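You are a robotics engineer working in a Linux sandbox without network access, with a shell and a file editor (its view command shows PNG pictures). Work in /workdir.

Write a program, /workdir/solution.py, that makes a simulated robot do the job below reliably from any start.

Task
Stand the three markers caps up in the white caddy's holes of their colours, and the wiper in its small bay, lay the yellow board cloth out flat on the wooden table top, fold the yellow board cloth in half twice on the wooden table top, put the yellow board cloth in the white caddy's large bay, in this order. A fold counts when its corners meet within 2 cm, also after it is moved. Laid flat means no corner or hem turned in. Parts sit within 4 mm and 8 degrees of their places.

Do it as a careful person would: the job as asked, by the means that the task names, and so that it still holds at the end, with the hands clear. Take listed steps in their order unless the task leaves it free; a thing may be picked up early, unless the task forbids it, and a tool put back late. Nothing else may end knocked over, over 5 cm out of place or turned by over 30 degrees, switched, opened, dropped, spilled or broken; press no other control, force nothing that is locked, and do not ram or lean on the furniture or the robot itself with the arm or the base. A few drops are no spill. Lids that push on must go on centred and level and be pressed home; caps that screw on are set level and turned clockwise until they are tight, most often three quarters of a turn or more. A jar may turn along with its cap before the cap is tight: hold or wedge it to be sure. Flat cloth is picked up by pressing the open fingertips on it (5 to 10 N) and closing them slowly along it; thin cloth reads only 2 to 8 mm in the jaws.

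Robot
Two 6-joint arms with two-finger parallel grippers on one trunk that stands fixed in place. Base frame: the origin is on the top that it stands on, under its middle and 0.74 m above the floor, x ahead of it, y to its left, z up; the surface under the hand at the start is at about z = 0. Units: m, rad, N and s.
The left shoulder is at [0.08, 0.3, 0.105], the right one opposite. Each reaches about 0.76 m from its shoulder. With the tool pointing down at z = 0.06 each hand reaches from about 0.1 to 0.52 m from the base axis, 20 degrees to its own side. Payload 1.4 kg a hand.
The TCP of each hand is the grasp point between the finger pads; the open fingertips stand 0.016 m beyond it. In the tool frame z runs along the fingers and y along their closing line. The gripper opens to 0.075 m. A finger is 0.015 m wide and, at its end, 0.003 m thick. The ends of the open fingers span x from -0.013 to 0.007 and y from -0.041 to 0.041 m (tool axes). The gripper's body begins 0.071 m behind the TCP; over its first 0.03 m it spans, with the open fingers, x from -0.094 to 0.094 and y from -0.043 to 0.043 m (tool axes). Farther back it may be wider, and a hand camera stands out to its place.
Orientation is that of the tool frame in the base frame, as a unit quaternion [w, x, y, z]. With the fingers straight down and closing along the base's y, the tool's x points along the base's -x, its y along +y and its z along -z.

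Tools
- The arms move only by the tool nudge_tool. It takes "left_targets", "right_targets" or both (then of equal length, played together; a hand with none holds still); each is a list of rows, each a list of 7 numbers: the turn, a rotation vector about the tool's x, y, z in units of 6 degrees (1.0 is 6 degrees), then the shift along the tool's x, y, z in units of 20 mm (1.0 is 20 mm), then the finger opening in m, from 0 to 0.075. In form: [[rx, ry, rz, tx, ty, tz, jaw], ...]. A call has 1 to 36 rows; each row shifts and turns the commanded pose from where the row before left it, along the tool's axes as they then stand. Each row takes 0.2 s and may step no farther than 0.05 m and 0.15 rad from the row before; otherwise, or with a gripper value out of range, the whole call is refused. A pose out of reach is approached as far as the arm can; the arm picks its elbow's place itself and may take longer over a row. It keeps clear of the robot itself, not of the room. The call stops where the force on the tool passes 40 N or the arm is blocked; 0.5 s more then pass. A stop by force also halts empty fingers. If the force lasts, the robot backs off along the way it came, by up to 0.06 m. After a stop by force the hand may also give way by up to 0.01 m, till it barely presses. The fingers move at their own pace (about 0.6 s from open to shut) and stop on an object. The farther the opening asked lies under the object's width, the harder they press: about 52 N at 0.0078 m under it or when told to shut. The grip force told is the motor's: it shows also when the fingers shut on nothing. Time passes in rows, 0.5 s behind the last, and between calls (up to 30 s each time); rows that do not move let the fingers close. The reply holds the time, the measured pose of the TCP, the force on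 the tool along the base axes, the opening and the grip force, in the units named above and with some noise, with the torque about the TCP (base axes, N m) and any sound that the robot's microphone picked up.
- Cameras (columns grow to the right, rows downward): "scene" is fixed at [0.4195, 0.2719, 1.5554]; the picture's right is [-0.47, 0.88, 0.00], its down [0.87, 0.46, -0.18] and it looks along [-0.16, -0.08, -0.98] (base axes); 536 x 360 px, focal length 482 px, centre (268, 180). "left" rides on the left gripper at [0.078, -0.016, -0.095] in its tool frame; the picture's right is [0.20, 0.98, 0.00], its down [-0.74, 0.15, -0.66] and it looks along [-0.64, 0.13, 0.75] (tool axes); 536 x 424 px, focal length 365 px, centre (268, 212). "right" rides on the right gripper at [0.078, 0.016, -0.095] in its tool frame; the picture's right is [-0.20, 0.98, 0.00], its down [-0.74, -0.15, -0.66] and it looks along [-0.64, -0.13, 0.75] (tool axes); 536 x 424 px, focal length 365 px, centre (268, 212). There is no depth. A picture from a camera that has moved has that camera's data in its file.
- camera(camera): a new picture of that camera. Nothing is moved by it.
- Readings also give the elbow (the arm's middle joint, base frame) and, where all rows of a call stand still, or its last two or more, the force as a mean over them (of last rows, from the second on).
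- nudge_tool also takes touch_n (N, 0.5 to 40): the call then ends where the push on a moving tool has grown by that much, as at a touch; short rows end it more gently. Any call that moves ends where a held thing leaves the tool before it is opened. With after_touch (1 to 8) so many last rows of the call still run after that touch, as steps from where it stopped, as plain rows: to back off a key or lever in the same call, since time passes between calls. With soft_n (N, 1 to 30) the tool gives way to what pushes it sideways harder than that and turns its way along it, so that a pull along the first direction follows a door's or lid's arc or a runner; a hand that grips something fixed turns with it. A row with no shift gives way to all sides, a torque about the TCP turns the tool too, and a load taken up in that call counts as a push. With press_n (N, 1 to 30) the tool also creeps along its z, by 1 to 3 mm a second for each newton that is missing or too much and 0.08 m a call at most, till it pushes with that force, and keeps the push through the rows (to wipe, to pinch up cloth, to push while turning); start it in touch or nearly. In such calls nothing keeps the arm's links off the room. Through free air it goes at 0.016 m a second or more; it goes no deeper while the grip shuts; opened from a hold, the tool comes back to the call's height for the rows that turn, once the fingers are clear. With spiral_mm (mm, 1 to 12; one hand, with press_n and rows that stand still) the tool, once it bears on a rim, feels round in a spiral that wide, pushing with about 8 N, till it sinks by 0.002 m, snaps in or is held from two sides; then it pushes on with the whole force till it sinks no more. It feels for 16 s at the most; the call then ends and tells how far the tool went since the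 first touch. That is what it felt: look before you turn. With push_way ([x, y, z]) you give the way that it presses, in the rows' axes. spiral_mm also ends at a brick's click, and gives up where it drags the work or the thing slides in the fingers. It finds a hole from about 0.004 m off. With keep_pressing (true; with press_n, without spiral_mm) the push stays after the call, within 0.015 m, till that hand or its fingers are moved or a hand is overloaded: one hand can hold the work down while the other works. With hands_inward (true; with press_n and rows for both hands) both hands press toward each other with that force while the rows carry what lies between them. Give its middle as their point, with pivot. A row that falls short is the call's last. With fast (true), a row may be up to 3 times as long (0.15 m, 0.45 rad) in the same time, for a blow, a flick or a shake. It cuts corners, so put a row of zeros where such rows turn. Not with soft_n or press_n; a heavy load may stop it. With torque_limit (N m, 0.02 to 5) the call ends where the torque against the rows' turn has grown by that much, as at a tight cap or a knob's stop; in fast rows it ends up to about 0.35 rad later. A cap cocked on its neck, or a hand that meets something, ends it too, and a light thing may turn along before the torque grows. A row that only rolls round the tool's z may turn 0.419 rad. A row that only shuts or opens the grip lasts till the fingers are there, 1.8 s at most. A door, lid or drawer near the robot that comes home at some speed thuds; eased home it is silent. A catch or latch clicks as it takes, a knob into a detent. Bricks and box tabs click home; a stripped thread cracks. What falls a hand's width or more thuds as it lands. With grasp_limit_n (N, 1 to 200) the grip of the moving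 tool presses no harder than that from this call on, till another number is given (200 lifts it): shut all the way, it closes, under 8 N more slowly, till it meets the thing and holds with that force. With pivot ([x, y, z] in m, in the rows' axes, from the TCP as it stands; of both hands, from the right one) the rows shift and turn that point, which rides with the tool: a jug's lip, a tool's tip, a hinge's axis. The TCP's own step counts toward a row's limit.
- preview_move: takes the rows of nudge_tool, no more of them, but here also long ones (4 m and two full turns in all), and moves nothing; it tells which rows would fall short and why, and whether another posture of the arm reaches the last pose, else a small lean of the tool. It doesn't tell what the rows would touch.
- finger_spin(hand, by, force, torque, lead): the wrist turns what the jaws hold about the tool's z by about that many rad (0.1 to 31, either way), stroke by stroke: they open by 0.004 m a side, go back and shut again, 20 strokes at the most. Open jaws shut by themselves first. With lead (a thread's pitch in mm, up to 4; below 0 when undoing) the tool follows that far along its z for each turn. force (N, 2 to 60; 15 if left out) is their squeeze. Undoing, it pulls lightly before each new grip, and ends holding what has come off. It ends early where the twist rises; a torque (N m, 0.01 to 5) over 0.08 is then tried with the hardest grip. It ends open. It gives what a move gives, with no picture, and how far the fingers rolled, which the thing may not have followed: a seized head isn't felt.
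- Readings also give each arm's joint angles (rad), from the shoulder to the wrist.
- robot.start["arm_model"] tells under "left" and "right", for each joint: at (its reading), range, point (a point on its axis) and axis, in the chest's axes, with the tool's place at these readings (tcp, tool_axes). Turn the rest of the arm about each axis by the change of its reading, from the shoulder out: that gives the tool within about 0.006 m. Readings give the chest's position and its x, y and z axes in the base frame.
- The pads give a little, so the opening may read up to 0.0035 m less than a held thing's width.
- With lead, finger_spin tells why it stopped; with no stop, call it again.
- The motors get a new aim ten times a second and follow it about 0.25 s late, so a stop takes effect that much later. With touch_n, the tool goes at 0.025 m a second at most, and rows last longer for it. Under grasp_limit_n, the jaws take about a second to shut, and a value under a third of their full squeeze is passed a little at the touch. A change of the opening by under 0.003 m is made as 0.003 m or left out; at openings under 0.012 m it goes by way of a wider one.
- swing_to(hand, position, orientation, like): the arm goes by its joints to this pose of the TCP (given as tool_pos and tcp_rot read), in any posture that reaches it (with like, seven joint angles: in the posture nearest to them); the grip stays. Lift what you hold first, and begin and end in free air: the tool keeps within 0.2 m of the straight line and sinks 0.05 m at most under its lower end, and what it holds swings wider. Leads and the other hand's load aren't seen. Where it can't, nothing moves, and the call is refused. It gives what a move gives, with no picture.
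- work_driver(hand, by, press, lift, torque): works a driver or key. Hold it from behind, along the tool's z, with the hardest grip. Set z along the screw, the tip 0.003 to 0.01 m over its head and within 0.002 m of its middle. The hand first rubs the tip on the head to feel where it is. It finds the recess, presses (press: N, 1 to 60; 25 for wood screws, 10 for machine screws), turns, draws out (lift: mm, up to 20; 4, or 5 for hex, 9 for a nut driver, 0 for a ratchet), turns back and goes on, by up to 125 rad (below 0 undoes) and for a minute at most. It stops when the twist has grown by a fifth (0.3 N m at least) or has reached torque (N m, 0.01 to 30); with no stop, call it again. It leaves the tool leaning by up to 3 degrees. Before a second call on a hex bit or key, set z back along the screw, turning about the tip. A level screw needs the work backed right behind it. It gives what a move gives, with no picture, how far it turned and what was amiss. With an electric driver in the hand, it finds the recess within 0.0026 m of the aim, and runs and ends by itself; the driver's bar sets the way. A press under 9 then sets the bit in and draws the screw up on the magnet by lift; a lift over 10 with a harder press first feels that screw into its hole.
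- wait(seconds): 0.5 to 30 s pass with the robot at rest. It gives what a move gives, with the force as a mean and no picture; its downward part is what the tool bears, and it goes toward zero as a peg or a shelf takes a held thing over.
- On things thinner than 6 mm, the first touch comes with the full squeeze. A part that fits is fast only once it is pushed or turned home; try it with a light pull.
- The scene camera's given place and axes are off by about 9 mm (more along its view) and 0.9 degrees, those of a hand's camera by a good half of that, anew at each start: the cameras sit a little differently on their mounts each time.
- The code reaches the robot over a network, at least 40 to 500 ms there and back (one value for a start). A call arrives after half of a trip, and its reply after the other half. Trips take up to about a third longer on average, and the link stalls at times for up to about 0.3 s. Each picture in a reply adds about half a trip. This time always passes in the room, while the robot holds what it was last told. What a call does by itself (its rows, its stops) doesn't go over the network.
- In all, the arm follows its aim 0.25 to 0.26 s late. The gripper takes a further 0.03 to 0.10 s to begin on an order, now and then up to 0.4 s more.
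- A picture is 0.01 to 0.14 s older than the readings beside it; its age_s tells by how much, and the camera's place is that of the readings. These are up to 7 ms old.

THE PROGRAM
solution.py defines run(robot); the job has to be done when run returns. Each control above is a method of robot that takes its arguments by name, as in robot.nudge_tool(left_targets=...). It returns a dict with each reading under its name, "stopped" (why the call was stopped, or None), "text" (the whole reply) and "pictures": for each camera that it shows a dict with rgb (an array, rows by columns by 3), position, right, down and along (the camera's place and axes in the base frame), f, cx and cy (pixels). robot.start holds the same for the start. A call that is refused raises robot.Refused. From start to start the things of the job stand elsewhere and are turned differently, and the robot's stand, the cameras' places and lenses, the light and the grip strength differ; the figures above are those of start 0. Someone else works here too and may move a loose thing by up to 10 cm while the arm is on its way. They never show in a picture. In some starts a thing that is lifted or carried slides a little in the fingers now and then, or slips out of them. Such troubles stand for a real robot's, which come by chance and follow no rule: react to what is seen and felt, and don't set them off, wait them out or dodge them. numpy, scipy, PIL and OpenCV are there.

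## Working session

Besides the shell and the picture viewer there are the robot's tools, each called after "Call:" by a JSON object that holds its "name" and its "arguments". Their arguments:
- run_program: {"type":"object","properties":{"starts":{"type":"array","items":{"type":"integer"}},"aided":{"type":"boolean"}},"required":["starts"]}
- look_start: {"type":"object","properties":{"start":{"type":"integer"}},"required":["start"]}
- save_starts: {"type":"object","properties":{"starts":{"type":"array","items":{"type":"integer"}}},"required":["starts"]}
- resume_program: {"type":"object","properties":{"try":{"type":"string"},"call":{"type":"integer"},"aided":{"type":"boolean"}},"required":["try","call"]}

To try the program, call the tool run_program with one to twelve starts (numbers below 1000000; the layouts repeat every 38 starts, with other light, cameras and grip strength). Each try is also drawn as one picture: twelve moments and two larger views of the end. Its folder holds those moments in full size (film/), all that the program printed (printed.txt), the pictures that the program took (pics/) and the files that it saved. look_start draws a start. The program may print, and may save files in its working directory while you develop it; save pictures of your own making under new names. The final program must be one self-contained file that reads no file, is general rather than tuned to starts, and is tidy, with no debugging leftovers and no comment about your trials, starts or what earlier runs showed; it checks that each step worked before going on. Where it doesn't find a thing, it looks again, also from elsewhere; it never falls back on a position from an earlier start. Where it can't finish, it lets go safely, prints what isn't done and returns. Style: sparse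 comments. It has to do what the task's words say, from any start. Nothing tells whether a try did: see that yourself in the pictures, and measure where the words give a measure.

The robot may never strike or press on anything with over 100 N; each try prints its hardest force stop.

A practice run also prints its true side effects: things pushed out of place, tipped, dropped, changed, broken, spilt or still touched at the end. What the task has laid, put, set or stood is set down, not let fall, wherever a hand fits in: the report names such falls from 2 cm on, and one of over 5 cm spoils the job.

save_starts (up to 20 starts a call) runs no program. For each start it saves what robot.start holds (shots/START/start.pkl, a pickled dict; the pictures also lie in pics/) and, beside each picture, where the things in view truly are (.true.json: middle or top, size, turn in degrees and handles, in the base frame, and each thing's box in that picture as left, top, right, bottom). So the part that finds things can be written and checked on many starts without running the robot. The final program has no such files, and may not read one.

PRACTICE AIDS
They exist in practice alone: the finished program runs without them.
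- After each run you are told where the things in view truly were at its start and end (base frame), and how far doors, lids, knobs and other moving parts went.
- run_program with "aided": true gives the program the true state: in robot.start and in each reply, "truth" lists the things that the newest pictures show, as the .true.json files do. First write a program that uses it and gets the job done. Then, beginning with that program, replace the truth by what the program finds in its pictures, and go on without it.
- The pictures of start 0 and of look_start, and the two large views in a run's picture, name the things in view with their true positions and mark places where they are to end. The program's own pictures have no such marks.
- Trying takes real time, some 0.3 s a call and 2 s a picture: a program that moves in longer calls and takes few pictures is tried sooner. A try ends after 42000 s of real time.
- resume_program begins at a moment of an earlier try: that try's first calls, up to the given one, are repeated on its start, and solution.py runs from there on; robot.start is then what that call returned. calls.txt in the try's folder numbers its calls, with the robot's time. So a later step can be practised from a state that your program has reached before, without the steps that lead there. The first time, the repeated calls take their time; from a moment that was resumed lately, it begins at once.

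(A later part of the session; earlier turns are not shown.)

```bash
cd /workdir; ls; ls dev dev/src; wc -l dev/src/*.py
```

```text
__pycache__
dev
pics
runs
shots
solution.py
start0
view
dev:
build.sh
cal3.pkl
caldata.pkl
cn.sh
dbg.py
dbgc.py
dry.py
dry2.py
dryrun.sh
e1.py
e2.py
e3.py
e4.py
e5.py
ed.py
edge.py
exp_air.py
exp_all.py
exp_c1.py
exp_c10.py
exp_c11.py
exp_c12.py
exp_c13.py
exp_c2.py
exp_c3.py
exp_c4.py
exp_c5.py
exp_c6.py
exp_c7.py
exp_c8.py
exp_c9.py
exp_c9_carry.py
exp_cal.py
exp_d1.py
exp_d2.py
exp_grasp.py
exp_p.py
exp_parts.py
exp_r.py
exp_s1.py
exp_s2.py
exp_s3.py
exp_t3.py
exp_tmp.py
exp_w.py
exp_w1.py
geo1.py
geo2.py
geo3.py
kin.py
last.sh
lastn.sh
lg.sh
lib.py
mont.py
multi.py
old
ov.py
pics.py
poses.pkl
poses2.pkl
queue.txt
sc.py
sheet.py
show.py
src
sum.py
t1.py
t10.py
t11.py
t12.py
t13.py
t14.py
t15.py
t16.py
t17.py
t18.py
t19.py
t2.py
t20.py
t21.py
t22.py
t3.py
t30.py
t31.py
t32.py
t33.py
t34.py
t35.py
t4.py
t40.py
t41.py
t42.py
t43.py
t44.py
t45.py
t46.py
t47.py
t48.py
t49.py
t5.py
t50.py
t51.py
t52.py
t53.py
t54.py
t55.py
t56.py
t6.py
t7.py
t8.py
t9.py
tops.py

dev/src:
a_base.py
b_motion.py
c_vision.py
d_things.py
e_calibration.py
f_bench.py
g_parts.py
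h_outline.py
i_hands.py
j_cloth.py
k_main.py
  230 dev/src/a_base.py
  170 dev/src/b_motion.py
  231 dev/src/c_vision.py
  232 dev/src/d_things.py
   67 dev/src/e_calibration.py
  105 dev/src/f_bench.py
  257 dev/src/g_parts.py
  119 dev/src/h_outline.py
  298 dev/src/i_hands.py
  201 dev/src/j_cloth.py
   20 dev/src/k_main.py
 1930 total
```

```bash
cd /workdir; cat dev/src/i_hands.py
```

```text
FINGER_END = np.array([0.003, 0, TIP])
UPRIGHT = STILL = np.zeros(3)
WRIST_TURN = rad(102)
V = dict(press=6, slow=0, offset=0, sweep=0.012, depth2=0.031, gap2=0.005, tilt2=5, inset2=0.06, depth1=0.015, peek=lambda *a: None)


def tips_of(arm):
    return apply(arm.pose, FINGER_END)


def tilt_of(arm):
    """The turn that takes an upright hand to this one the shortest way."""
    fingers = arm.pose[:3, 2]
    return unit(np.cross(-UP, fingers)) * np.arccos(np.clip(-fingers[2], -1, 1))


def yaw_of(arm):
    return bearing(-rot(-tilt_of(arm)) @ arm.pose[:3, 0])


def toward(way, angle):
    """The tilt that swings the fingertips this way."""
    return np.cross(way, UP) * angle


def with_tips_at(point, axes):
    return frame(point - axes @ FINGER_END, axes)


def holds_cloth(arm):
    return arm.jaw == 0 and arm.width > 0.0009 and arm.squeeze > 4


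def hanging_tip(view, line):
    """Where the lowest point of the hanging cloth is seen, as far off as this upright line, and how wide the cloth looks
    just above it; or None. Cloth seen at a glancing angle is as pale as wood, so only what is above the horizon counts."""
    camera = view.camera
    way, rays = at_height(line - camera.position, 0), camera.rays(np.dstack(np.indices(view.clear.shape)[::-1]))
    points = camera.position + rays * (way @ way / np.maximum(rays @ way, 1e-6))[..., None]
    aside = (points - line) @ np.cross(UP, unit(way))
    zone = (view.clear > 0.5) & (np.abs(aside) < 0.13) & (points[..., 2] > camera.position[2] - 0.004)
    labels, count = ndimage.label(zone & (view.likeness("yellowish") > 0.5))
    cloth = (labels > 0) & (np.bincount(labels[view.likeness("yellow") > 0.5], minlength=count + 1)[labels] >= 30)
    if not cloth.any():
        return None
    points, aside = points[cloth], aside[cloth]
    lowest = points[:, 2].argmin()
    band = (np.abs(points[:, 2] - points[lowest, 2] - 0.018) < 0.002) & (np.abs(aside - aside[lowest]) < 0.04)
    return points[lowest], np.ptp(aside[band]) if band.any() else 0.0


def edge_on(sights):
    """The yaw along which a flap looks narrowest, from ways that it was seen along and its widths."""
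    yaws = rad(np.arange(0, 180, 5))
    shapes = np.abs(np.sin(yaws[:, None] - [bearing(way) for _, way, _ in sights])) + 0.15
    return yaws[np.argmax(shapes @ [width for *_, width in sights] / np.linalg.norm(shapes, axis=1))]


class Grasp:
    """Where to take the cloth: across a point of its outline, closing along the way inward. One fingertip comes down
    on the table, a gap before the outline, the other one so deep on the cloth. With no yaw given it may close askew."""

    def __init__(self, point, inward, depth, gap=0.005, tilt=rad(3.5), yaw=None, lean=0.0):
        self.point, self.inward, self.yaw, self.lean = point, inward, yaw, lean
        self.jaw, self.gap, self.tilt = depth + gap, gap, tilt

    def poses(self, arm):
        out, is_free = unit(self.point - arm.base), self.yaw is None
        wanted = bearing(out) if is_free else self.yaw
        options = (product((0, 15, -15, 30, -30, 45, -45), (0, 5, -5, 10, -10, 15, 20, 25, -15, -20), (0, 180)) if is_free
                   else product((0, 10, -10, 20, -20), range(0, 25, 4), [0]))
        for turn, lean, flip in rad(sorted(options, key=lambda option: np.abs(option) @ [1.5, 1.2, 0.1])):
            inward = rot(turn * UP) @ self.inward
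            yaw = wanted + wrap(bearing(inward) + np.pi / 2 - wanted, np.pi) + flip
            axes = rot(toward(inward, self.tilt)) @ pointing(UP, yaw, self.lean + lean)[:3, :3]
            yield with_tips_at(self.point - inward * self.gap + axes[:, 1] * np.sign(axes[:, 1] @ inward) * self.jaw / 2, axes)


class Hands:
    """Looks at, pinches and carries cloth."""

    def __init__(self, bench):
        self.bench, self.body = bench, bench.body
        self.left, self.right = bench.left, bench.right

    def postures(self, arm, rows):
        """Joint readings for rows of fingertip position, yaw and tilt, leaning outward by as little more as it takes."""
        route, lean = [arm.joints], 0.0
        for row in rows:
            out, axes = unit(at_height(row, 0) - arm.base), rot(row[4:]) @ pointing(UP, row[3])[:3, :3]
            for lean in np.arange(max(lean - rad(7.5), 0), rad(116), rad(2.5)):
                joints = arm.solve(with_tips_at(row[:3], rot(toward(out, lean)) @ axes), route[-1], 0.06)
                if joints is not None:
                    break
            else:
                raise Setback(f"the {arm.side} hand cannot reach {np.round(row[:3], 2)}")
            route.append(joints)
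        return route

    def carry(self, routes, speed=0.15):
        """Moves the fingertips in straight lines through each arm's list of (point, yaw, tilt)."""
        stops = {arm: np.array([np.hstack(stop) for stop in [(tips_of(arm), yaw_of(arm), tilt_of(arm))] + route])
                 for arm, route in routes.items()}
        counts = np.max([np.linalg.norm(np.diff(rows[:, :3], axis=0), axis=1) for rows in stops.values()], 0) // 0.03 + 1
        joints = {}
        for arm, rows in stops.items():
            out = np.array([bearing(row[:3] - arm.base) for row in rows])
            rows[:, 3] = out + wrap(rows[:, 3] - out)
            rows[1:, 3] = np.clip(rows[:, 3], out - WRIST_TURN, out + WRIST_TURN)[1:]
            joints[arm] = self.postures(arm, np.concatenate([np.linspace(a, b, int(count) + 1)[1:]
                                                             for a, b, count in zip(rows, rows[1:], counts)]))
        holding, done = [arm for arm in routes if holds_cloth(arm)], 0
        for _ in range(3):
            stopped = self.body.follow({arm: route[min(done + 1, len(route) - 1):] for arm, route in joints.items()}, speed)
            if not all(map(holds_cloth, holding)):
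                raise Setback("the cloth slipped out")
            if not stopped:
                return
            done = int(np.argmin(sum(np.linalg.norm(np.subtract(route, arm.joints), axis=1) for arm, route in joints.items())))
        raise Setback(stopped)

    def shift(self, arms, step):
        self.carry({arm: [(tips_of(arm) + step, yaw_of(arm), tilt_of(arm))] for arm in arms})

    def let_go(self, arms, jaw=0.04, back=STILL):
        """Opens the jaws and lifts the hands. Moving back meanwhile gives a hem room to spring flat."""
        for arm in arms:
            arm.jaw = jaw
        if back.any():
            self.body.play({arm: [shifted(arm.read_pose, back * share) for share in (0.4, 0.8, 1, 1)] for arm in arms}, [0, 0.45, 0.8, 1])
        else:
            self.body.grip({arm: jaw for arm in arms})
        self.shift(arms, 0.05 * UP + back)

    def scoop(self, grasps, z=0.002, follow=0.0):
        """Takes the cloth; a hand that has closed on nothing tries again, a little deeper.
        Returns the outline as the scene camera saw it just before."""
        missed, before = grasps, None
        for _ in range(3):
            poses = self.hover(missed, z)
            before = before or Outline([self.look()], z)
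            self.pinch(missed, poses, follow)
            missed = {arm: grasp for arm, grasp in grasps.items() if not holds_cloth(arm)}
            if not missed:
                return before
            for grasp in missed.values():
                grasp.jaw += 0.004
        raise Setback("the fingers closed on nothing")

    def hover(self, grasps, z):
        """Brings the open hands over their grasps and looks where the outline is. Returns the poses to press in."""
        poses, hovers = {}, {}
        for arm, grasp in grasps.items():
            for pose in grasp.poses(arm):
                hovers[arm] = arm.solve(shifted(pose, 0.028 * UP), margin=0.04)
                if hovers[arm] is not None and arm.solve(pose, hovers[arm]) is not None:
                    poses[arm], arm.jaw = pose, grasp.jaw
                    break
            else:
                raise Setback(f"the {arm.side} hand cannot reach the cloth")
        self.body.travel(hovers)
        for arm, grasp in grasps.items():
            point = Outline([self.look(arm)], z).edge(grasp.point, grasp.inward)
            if point is None:
                raise Setback("the cloth has moved")
            poses[arm], grasp.point = shifted(poses[arm], point - grasp.point), point
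        return poses

    def pinch(self, grasps, poses, follow):
        """Presses the open fingertips down, closes them slowly, following inward meanwhile if asked, and lifts them a little."""
        body = self.body
        body.glide({arm: [shifted(pose, 0.01 * UP), shifted(pose, -0.003 * UP)] for arm, pose in poses.items()}, 0.07)
        press = dict(press_n=V["press"], push_way=unit(sum(-pose[2, :3] for pose in poses.values())).tolist())
        body.grip({arm: arm.jaw for arm in poses}, 2, **press)
        for arm, grasp in grasps.items():
            grasp.point = at_height(tips_of(arm), 0) + grasp.inward * ((grasp.point - tips_of(arm)) @ grasp.inward)
        shares = np.arange(1, 5) / 4 if follow else np.ones(1)
        if V["slow"]:
            widest = max(arm.jaw for arm in poses)
            body.play({arm: [arm.read_pose] * V["slow"] for arm in poses}, np.linspace(1, 0.0125 / min(arm.jaw for arm in poses), V["slow"] + 1)[1:], **press)
        stopped = body.play({arm: [shifted(arm.read_pose, grasp.inward * share * follow) for share in shares]
                             for arm, grasp in grasps.items()}, np.r_[1 - 0.8 * shares[:-1], 0], **press)
        for _ in range(3):
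            stopped = stopped and body.grip({arm: 0.0 for arm in poses}, 2, **press)
        # Pressing leaves the aim far under the table top; a call of its own brings it back.
        lift = ((0.012, 0), (0.024, 0.002), (0.034, 0.007))
        body.play({arm: [shifted(arm.read_pose, height * UP + slack * grasp.inward * (not follow)) for height, slack in lift]
                   for arm, grasp in grasps.items()})

    def catch(self, arm, top):
        """Takes the lowest corner of the cloth that hangs from this point, with the jaws along its faces."""
        tip, out, sights, jammed = top - 0.35 * UP, bearing(top - arm.base), {}, np.inf
        arm.jaw = JAW_OPEN
        for count, turn in enumerate(rad([-25, 10, 45, 10] * 4)):
            self.body.travel({arm: arm.within_reach(pointing(tip - 0.125 * heading(out + turn) + 0.025 * UP, out + turn, rad(75)))})
            view = self.look(arm)
            eye, seen, miss = view.camera.position, hanging_tip(view, tip), np.inf
            if seen is None or seen[0][2] < eye[2]:
                tip = tip + 0.07 * UP if seen is None else seen[0] - 0.04 * UP
            else:
                sights[turn] = (eye, unit(seen[0] - eye), seen[1])
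                tip, miss = crossing([sight[:2] for sight in sights.values()]) if len(sights) > 1 else (seen[0], np.inf)
            tip = np.clip(tip, top - [0.12, 0.12, 0.42], top + [0.12, 0.12, -0.2])
            if len(sights) == 3 and miss < 0.006 + 0.0006 * count:
                yaws = [yaw for yaw in out + rad(np.arange(-45, 56, 5)) if abs(yaw - jammed) > 0.6]
                yaws.sort(key=lambda yaw, best=edge_on(sights.values()): abs(wrap(yaw - best, np.pi)))
                yaw = self.close_on(arm, tip, yaws)
                if holds_cloth(arm):
                    return
                sights, jammed = {}, yaw
        raise Setback("the hanging corner was not caught")

    def close_on(self, arm, tip, yaws):
        """Shuts the jaws on the hanging tip along the first yaw within reach, and returns that. Unless they hold it flat, they let go."""
        for yaw in yaws:
            axes = pointing(UP, yaw, rad(80))[:3, :3]
            grasp, back = (frame(tip - axes @ [0.005, 0, offset], axes) for offset in (0.002, 0.1))
            postures = [arm.solve(pose, margin=0.06) for pose in (grasp, back)]
            if all(joints is not None and self.body.gap(self.left.joints, joints) > ARM_GAP for joints in postures):
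                self.body.travel({arm: back})
                self.body.go(arm, grasp, speed=0.08)
                self.body.play({arm: [arm.read_pose] * 4}, [0.75, 0.5, 0.25, 0])
                if not holds_cloth(arm) or arm.width > 0.0045:
                    self.body.grip({arm: JAW_OPEN})
                    self.body.go(arm, back)
                return yaw
        raise Setback("the hanging corner is out of reach")

    def look(self, arm=None):
        view = self.bench.look(arm)
        for other in (self.left, self.right):
            if other is not arm:
                view.hide(other.skeleton(other.joints), 0.055)
        return view

    def viewpoint(self, arm, point):
        """Joint readings that have the point in the upper half of the picture, clear of the fingers."""
        out, near = bearing(point - arm.base), 0.215 - distance(point[:2], arm.base[:2])
        yaw = out - np.sign(arm.base[1]) * rad(75) * (near > 0)
        for lean in rad(np.arange(0, 60, 3)):
            pose = pointing(0.125 * UP, yaw, lean)
            eye = pose @ arm.mount
            ray = eye[:3, :3] @ [0, -0.28, 1]
            pose = shifted(pose, at_height(point - eye[:3, 3] + ray * eye[2, 3] / ray[2], 0) + max(near, 0) * heading(out))
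            joints = arm.solve(pose, margin=0.04)
            if joints is not None:
                return joints
        raise Setback(f"the {arm.side} hand cannot look at {np.round(point, 2)}")

    def look_at(self, points):
        """A view of each arm's point."""
        postures = {arm: self.viewpoint(arm, point) for arm, point in points.items()}
        if len(points) > 1 and self.body.gap(postures[self.left], postures[self.right]) < ARM_GAP:
            return [view for arm in points for view in self.look_at({arm: points[arm]})]
        for arm in points:
            arm.jaw = JAW_OPEN
        self.body.travel(postures)
        return [self.look(arm) for arm in points]

    def look_around(self, points, divide=0.08):
        """Views of all the points, each by the arm on its side of the divide."""
        queues = {self.left: [p for p in points if p[1] > divide], self.right: [p for p in points if p[1] <= divide]}
        views = []
        while any(queues.values()):
            views += self.look_at({arm: queue.pop(0) for arm, queue in queues.items() if queue})
        return views

    def measure(self, points, z=0.002, divide=0.08):
        """The cloth's whole outline. The looks begin at these points."""
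        views, visited = self.look_around(points, divide), list(points)
        if not views or not Outline(views).found:
            self.look()
            self.bench.views = self.bench.views[:1]
            visited.append(self.bench.search("cloth", cloth_middle, ["yellow"]))
            views += self.look_around(visited[-1:], divide)
        for _ in range(5):
            outline = Outline(views, z)
            blind = outline.points[outline.ranges > 0.4]
            novelty = np.linalg.norm(blind[:, None] - visited, axis=2).min(1)
            if len(blind) < 12 or novelty.max() < 0.05:
                break
            visited.append(blind[np.argsort(novelty)[len(blind) * 3 // 4]])
            views += self.look_around(visited[-1:], divide)
        return Outline(views, z)

    def find_tip(self, arm, way, near):
        """The corner of the cloth that reaches farthest this way."""
        views = []
        for _ in range(5):
            views += self.look_at({arm: near})
            outline = Outline(views)
            corner = outline.tip(way)
            if corner is not None and distance(corner.tip, near) < 0.05:
                return corner
            near = outline.points[np.argmax(outline.points @ way)] if outline.found else near - 0.08 * way
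        raise Setback("no corner was found")
```

```bash
cd /workdir; cat dev/src/j_cloth.py dev/src/k_main.py
```

```text
AHEAD, LEFT = heading(0), heading(np.pi / 2)
HEM_INSET, HEM_LEAN = 0.045, rad(17)
PASSES = 24


def square_at(middle, depth=CLOTH_SIDE, width=CLOTH_SIDE):
    return [middle + AHEAD * x * depth / 2 + LEFT * y * width / 2 for x, y in ((-1, 1), (-1, -1), (1, -1), (1, 1))]


class Cloth:
    """Spreads, folds and stows the cloth."""

    def __init__(self, bench):
        self.bench, self.body, self.hands = bench, bench.body, Hands(bench)
        self.left, self.right = bench.left, bench.right
        self.spot, self.table_edge, self.setbacks = None, None, 0

    def find_spot(self):
        """Picks the free place, before both arms and at the table's far edge, where the cloth is to lie."""
        views = self.hands.look_at({self.left: np.array([0.42, 0.2, 0]), self.right: np.array([0.3, -0.06, 0])})
        bare, ranges = top_view(views, ["wood", "yellow"], 0.0)
        blocked = cv2.morphologyEx(np.uint8((bare < 0.5) & (ranges < 2)), cv2.MORPH_OPEN, np.ones((5, 5), np.uint8)) > 0
        beyond = np.where(blocked & (TABLE.x > 0.35), TABLE.x, 0.5).min(1)
        self.table_edge = float(np.median(beyond[np.abs(TABLE.y[:, 0] - 0.15) < 0.1]))
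        x = self.table_edge - 0.017 - CLOTH_SIDE / 2
        clutter = TABLE.y[blocked & (np.abs(TABLE.x - x) < CLOTH_SIDE / 2) & (TABLE.y < 0.02)]
        self.spot = np.array([x, max(0.1, clutter.max(initial=-1) + 0.012 + CLOTH_SIDE / 2), 0])

    def lay(self, span, turning, aside=0.0):
        """Lets the cloth hang from both hands and draws it over the table's edge onto its spot."""
        hands, left, right, (x, y, _) = self.hands, self.left, self.right, self.spot + aside * LEFT
        start, line = (tips_of(left) + tips_of(right)) / 2, bearing(tips_of(left) - tips_of(right))
        yaws = {arm: yaw_of(arm) + (np.pi / 2 - line) * (arm in turning) for arm in (left, right)}
        out, near = self.table_edge + 0.055, x - CLOTH_SIDE / 2 + 0.018

        def abreast(*middles):
            return {arm: [(middle + sign * LEFT * span / 2, yaws[arm], toward(-sign * LEFT, HEM_LEAN)) for middle in middles]
                    for arm, sign in ((left, 1), (right, -1))}

        halfway = heading((line + np.pi / 2) / 2) * span / 2
        lifts = {arm: [(at_height(start + sign * halfway, 0.16), yaw_of(arm), toward(-sign * unit(halfway), HEM_LEAN))]
                 for arm, sign in ((left, 1), (right, -1))}
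        hands.carry({arm: lifts[arm] + route for arm, route in abreast((0.42, y, 0.34), (out, y, 0.34)).items()}, 0.2)
        hands.carry(abreast((out, y, 0.17), (near + 0.03, y, 0.025), (near, y, 0.012)), 0.2)
        hands.let_go([left, right], 0.03, -0.012 * AHEAD)

    def first_hold(self, outline, way):
        """A grasp on the outline, toward this way but within easy reach and away from the markers."""
        points = outline.points
        reach = np.linalg.norm(points - self.left.base, axis=1)
        flaws = [0.17 - reach, reach - 0.42, points[:, 0] - self.table_edge + 0.03]
        flaws += [0.17 - np.linalg.norm(points[:, :2] - post[:2], axis=1) for post in self.body.posts]
        best = int(np.argmax(points @ way))
        steps = np.abs(wrap(np.arange(len(points)) - best - V["offset"] - 40 * (outline.share > 0.45), len(points)))
        index = int(np.argmin(steps * TABLE.step + 10 * np.maximum(flaws, 0).sum(0)))
        return Grasp(points[index], outline.inward(index), 0.028, 0.007, rad(4))

    def unfurl(self, outline, way):
        """Hung from any point, the cloth ends in a corner; hung from both of them, in a corner next to that one."""
        hands, left, right, (x, y, _) = self.hands, self.left, self.right, self.spot
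        self.body.park(right)
        hands.scoop({left: self.first_hold(outline, way)})
        top = self.spot + [0.025, 0, 0.56]
        hands.carry({left: [(at_height(tips_of(left), 0.25), yaw_of(left), UPRIGHT), (top, bearing(top - left.base), UPRIGHT)]}, 0.22)
        hands.catch(right, tips_of(left))
        reach, out = heading(rad(80)) * min(distance(tips_of(left), tips_of(right)) - 0.03, 0.3) / 2, self.table_edge + 0.07
        for middles in ([(x + 0.1, y + 0.07, 0.34), (out, y + 0.06, 0.32)], [(out, y + 0.06, 0.16), (x - 0.11, y + 0.08, 0.03)]):
            hands.carry({left: [(middle + reach, 0.0, UPRIGHT) for middle in middles],
                         right: [(middle - reach, rad(80), toward(heading(1.2), rad(25))) for middle in middles]}, 0.2)
        hands.let_go([left])
        third = hands.find_tip(left, np.cross(unit(reach), UP), np.array([x + 0.08, y + 0.04, 0]))
        hem = max(third.edges, key=lambda edge: edge @ (tips_of(right) - third.tip))
        hands.scoop({left: Grasp(third.tip + 0.04 * hem, unit(third.inward - hem * (third.inward @ hem)), 0.024)})
        self.lay(min(distance(tips_of(left), tips_of(right)) + 0.01, CLOTH_SIDE - 0.07), [left], 0.025)

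    def hem_grasps(self, quad, side):
        """Both hands on the near or the far hem, away from its corners so that these stay flat."""
        return {arm: Grasp(quad.on_side(side, sign * HEM_INSET), quad.inward[side], 0.024 if side else V["depth1"],
                           yaw=bearing(sign * quad.along[side]), lean=HEM_LEAN)
                for arm, sign in ((self.left, 1 - side), (self.right, side - 1))}

    def spread(self, outline, quad, turn):
        """Lays the cloth anew from its better hem or, if it is bunched, from scratch."""
        flaws = {side: abs(quad.lengths[side] - CLOTH_SIDE) + quad.dents[side] + 0.01 * (side == 0) for side in (0, 2)}
        side = sorted(flaws, key=flaws.get)[self.setbacks // 2 % 2]
        if quad.share > 0.6 and flaws[side] < 0.07 and self.setbacks < 4:
            self.hands.scoop(self.hem_grasps(quad, side))
            span = max(distance(tips_of(self.left), tips_of(self.right)), min(quad.lengths[side], CLOTH_SIDE) - 2 * HEM_INSET)
            self.lay(span, [self.left, self.right])
        else:
            self.unfurl(outline, heading(rad([0, -50, 40][turn % 3])))

    def fold_over(self, quad, side, grasps, short, z):
        """Lays this side on the opposite one. The hem comes to lie so far beyond the fingertips, which stop short by that."""
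        hands, way, along = self.hands, unit(quad.inward[side] - quad.inward[side - 2]), quad.along[side]
        before = hands.scoop(grasps, z)
        insets = {arm: min((grasp.point - quad.corners[[side, side - 3]]) @ along, key=abs) for arm, grasp in grasps.items()}
        ends = {arm: quad.on_side(side - 2, -inset) - way * short for arm, inset in insets.items()}
        yaws = {arm: yaw_of(arm) for arm in grasps}

        def swing(*places):
            hands.carry({arm: [(grasp.point + (ends[arm] - grasp.point) * share + height * UP, yaws[arm],
                                toward(along * np.sign(insets[arm]), grasp.lean)) for share, height in places]
                         for arm, grasp in grasps.items()}, 0.13)

        swing((0.12, 0.04))
        V["peek"](self, grasps)
        swing((0.27, 0.077), (0.5, 0.1))
        halfway = Outline([hands.look()], z)
        if halfway.left_behind(before, way) > 5e-4:
            swing((0.27, 0.07), (0.1, 0.03), (0.06, 0.011))
            hands.let_go(list(grasps), back=-0.012 * way)
            raise Setback("a layer was left behind")
        for arm, inset in insets.items():
            old, new = (outline.apex(way - along * np.sign(inset)) for outline in (before, halfway))
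            if old is not None and new is not None and distance(old, new) < 0.05:
                ends[arm] += new - old
        swing((0.7, 0.08), (0.95, 0.033), (1.0, 0.011))
        hands.let_go(list(grasps), back=V["sweep"] * way)

    def fold_once(self, quad):
        """Lays the near half on the far half."""
        self.fold_over(quad, 0, self.hem_grasps(quad, 0), 0.016, 0.002)

    def fold_again(self, strip):
        """Lays the left half on the right half."""
        self.body.park(self.right)
        depth = V["depth2"]
        self.fold_over(strip, 3, {self.left: Grasp(strip.on_side(3, V["inset2"]), strip.inward[3], depth, V["gap2"], rad(V["tilt2"]))}, max(depth - 0.009, 0.016), 0.004)

    def stow(self, packet):
        """Draws the folded cloth by its spine over the rim and into the bay."""
        hands, arm = self.hands, self.left
        self.bench.caddy_in(self.bench.look_over(arm, apply(self.bench.caddy, LARGE_BAY), back=0.13))
        bay, across = apply(self.bench.caddy, LARGE_BAY * [1, 1, 0]), self.bench.caddy[:3, 1]
        hands.scoop({arm: Grasp(packet.on_side(3, packet.lengths[3] / 2), packet.inward[3], 0.025, 0.011, rad(9))}, 0.008, 0.01)
        way = across * np.sign(across[1])
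        yaw = yaw_of(arm) + wrap(bearing(way) - bearing(-packet.inward[3]))
        first = (tips_of(arm) + 0.03 * UP - 0.02 * packet.inward[3], yaw_of(arm), UPRIGHT)
        hands.carry({arm: [first] + [(bay + way * s + z * UP, yaw, UPRIGHT) for s, z in ((-0.25, 0.04), (-0.13, 0.06), (-0.03, 0.06))]})
        hands.carry({arm: [(bay + way * s + z * UP, yaw, UPRIGHT) for s, z in ((0.03, 0.04), (0.05, 0.018))]}, 0.08)
        hands.let_go([arm], 0.03)
        return bay

    def is_stowed(self, outline):
        inside = apply(inverse(self.bench.caddy), outline.points) - LARGE_BAY
        return outline.share > 0.18 and np.abs(inside[:, :2]).max() < BAY_HALF + 0.008

    def set_down(self):
        """Draws whatever is still held onto the table and takes the hands off it."""
        arms = [self.left, self.right]
        high = [arm for arm in arms if holds_cloth(arm) and tips_of(arm)[2] > 0.07]
        with suppress(Setback):
            if len(high) == 1:
                self.body.park(self.right if self.left in high else self.left)
        with suppress(Setback):
            if high:
                middle = np.mean([tips_of(arm) for arm in high], 0)
                places = {arm: self.spot + 0.8 * at_height(tips_of(arm) - middle, 0) for arm in high}
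                self.hands.carry({arm: [(at_height(place, middle[2]), yaw_of(arm), UPRIGHT),
                                        (at_height(place - 0.1 * AHEAD, 0.04), yaw_of(arm), UPRIGHT)] for arm, place in places.items()})
        with suppress(Setback):
            self.hands.let_go(arms)

    def put_away(self, looks=(), folds=0):
        """Measures the cloth, takes the step that its shape calls for, and so on till it lies folded in the bay."""
        half, unfurled = CLOTH_SIDE / 2, 0
        if self.spot is None:
            self.find_spot()
        for _ in range(PASSES):
            try:
                outline = self.hands.measure(looks, (0.002, 0.004, 0.008)[folds], -0.1 if folds else 0.08)
                quad = outline.quad(AHEAD)
                looks = square_at(self.spot - 0.03 * AHEAD, 0.23, 0.26)
                if folds == 2 and self.is_stowed(outline):
                    return
                if folds == 2 and quad.measures(half, half, 0.03, 0.025) and self.setbacks < 4:
                    looks = [self.stow(quad)]
                elif folds and quad.measures(half, CLOTH_SIDE, 0.025, 0.025) and self.setbacks < 4:
                    self.fold_again(quad)
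                    folds, looks = 2, [quad.corners[2] - 0.07 * AHEAD + 0.04 * LEFT]
                elif self.is_flat(quad) and self.is_handy(quad):
                    self.fold_once(quad)
                    folds, looks = 1, list(quad.corners[2:] - 0.08 * AHEAD)
                else:
                    folds, unfurled = 0, unfurled + 1
                    self.spread(outline, quad, unfurled - 1)
                self.setbacks = 0
            except Setback:
                self.setbacks += 1
                self.set_down()
        raise Failed("the cloth could not be folded and put away")

    def is_flat(self, quad):
        return quad.measures(CLOTH_SIDE, CLOTH_SIDE, 0.02, 0.016) and quad.share > 0.92 and quad.blunts.max() < 0.012

    def is_handy(self, quad):
        xs = quad.corners[:, 0]
        return np.abs(quad.corners - square_at(self.spot)).max() < 0.055 and xs.min() > 0.172 and xs.max() < self.table_edge + 0.005


def run(robot):
    bench = Bench(robot)
    parts, cloth = Parts(bench), Cloth(bench)
    steps = {"standing the markers in their holes": lambda: [parts.stand_marker(colour) for colour in bench.hole_colours[::-1]],
             "putting the wiper in its bay": parts.stow_wiper,
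             "spreading, folding and stowing the cloth": cloth.put_away}
    try:
        bench.survey()
        for name in list(steps):
            steps[name]()
            del steps[name]
    except (Failed, robot.Refused) as error:
        print(f"Stopped: {error}. Not done: {'; '.join(steps)}.")
        with suppress(Failed, robot.Refused):
            parts.put_back()
            cloth.set_down()
    with suppress(Failed, robot.Refused):
        bench.body.park(bench.left, bench.right)
```

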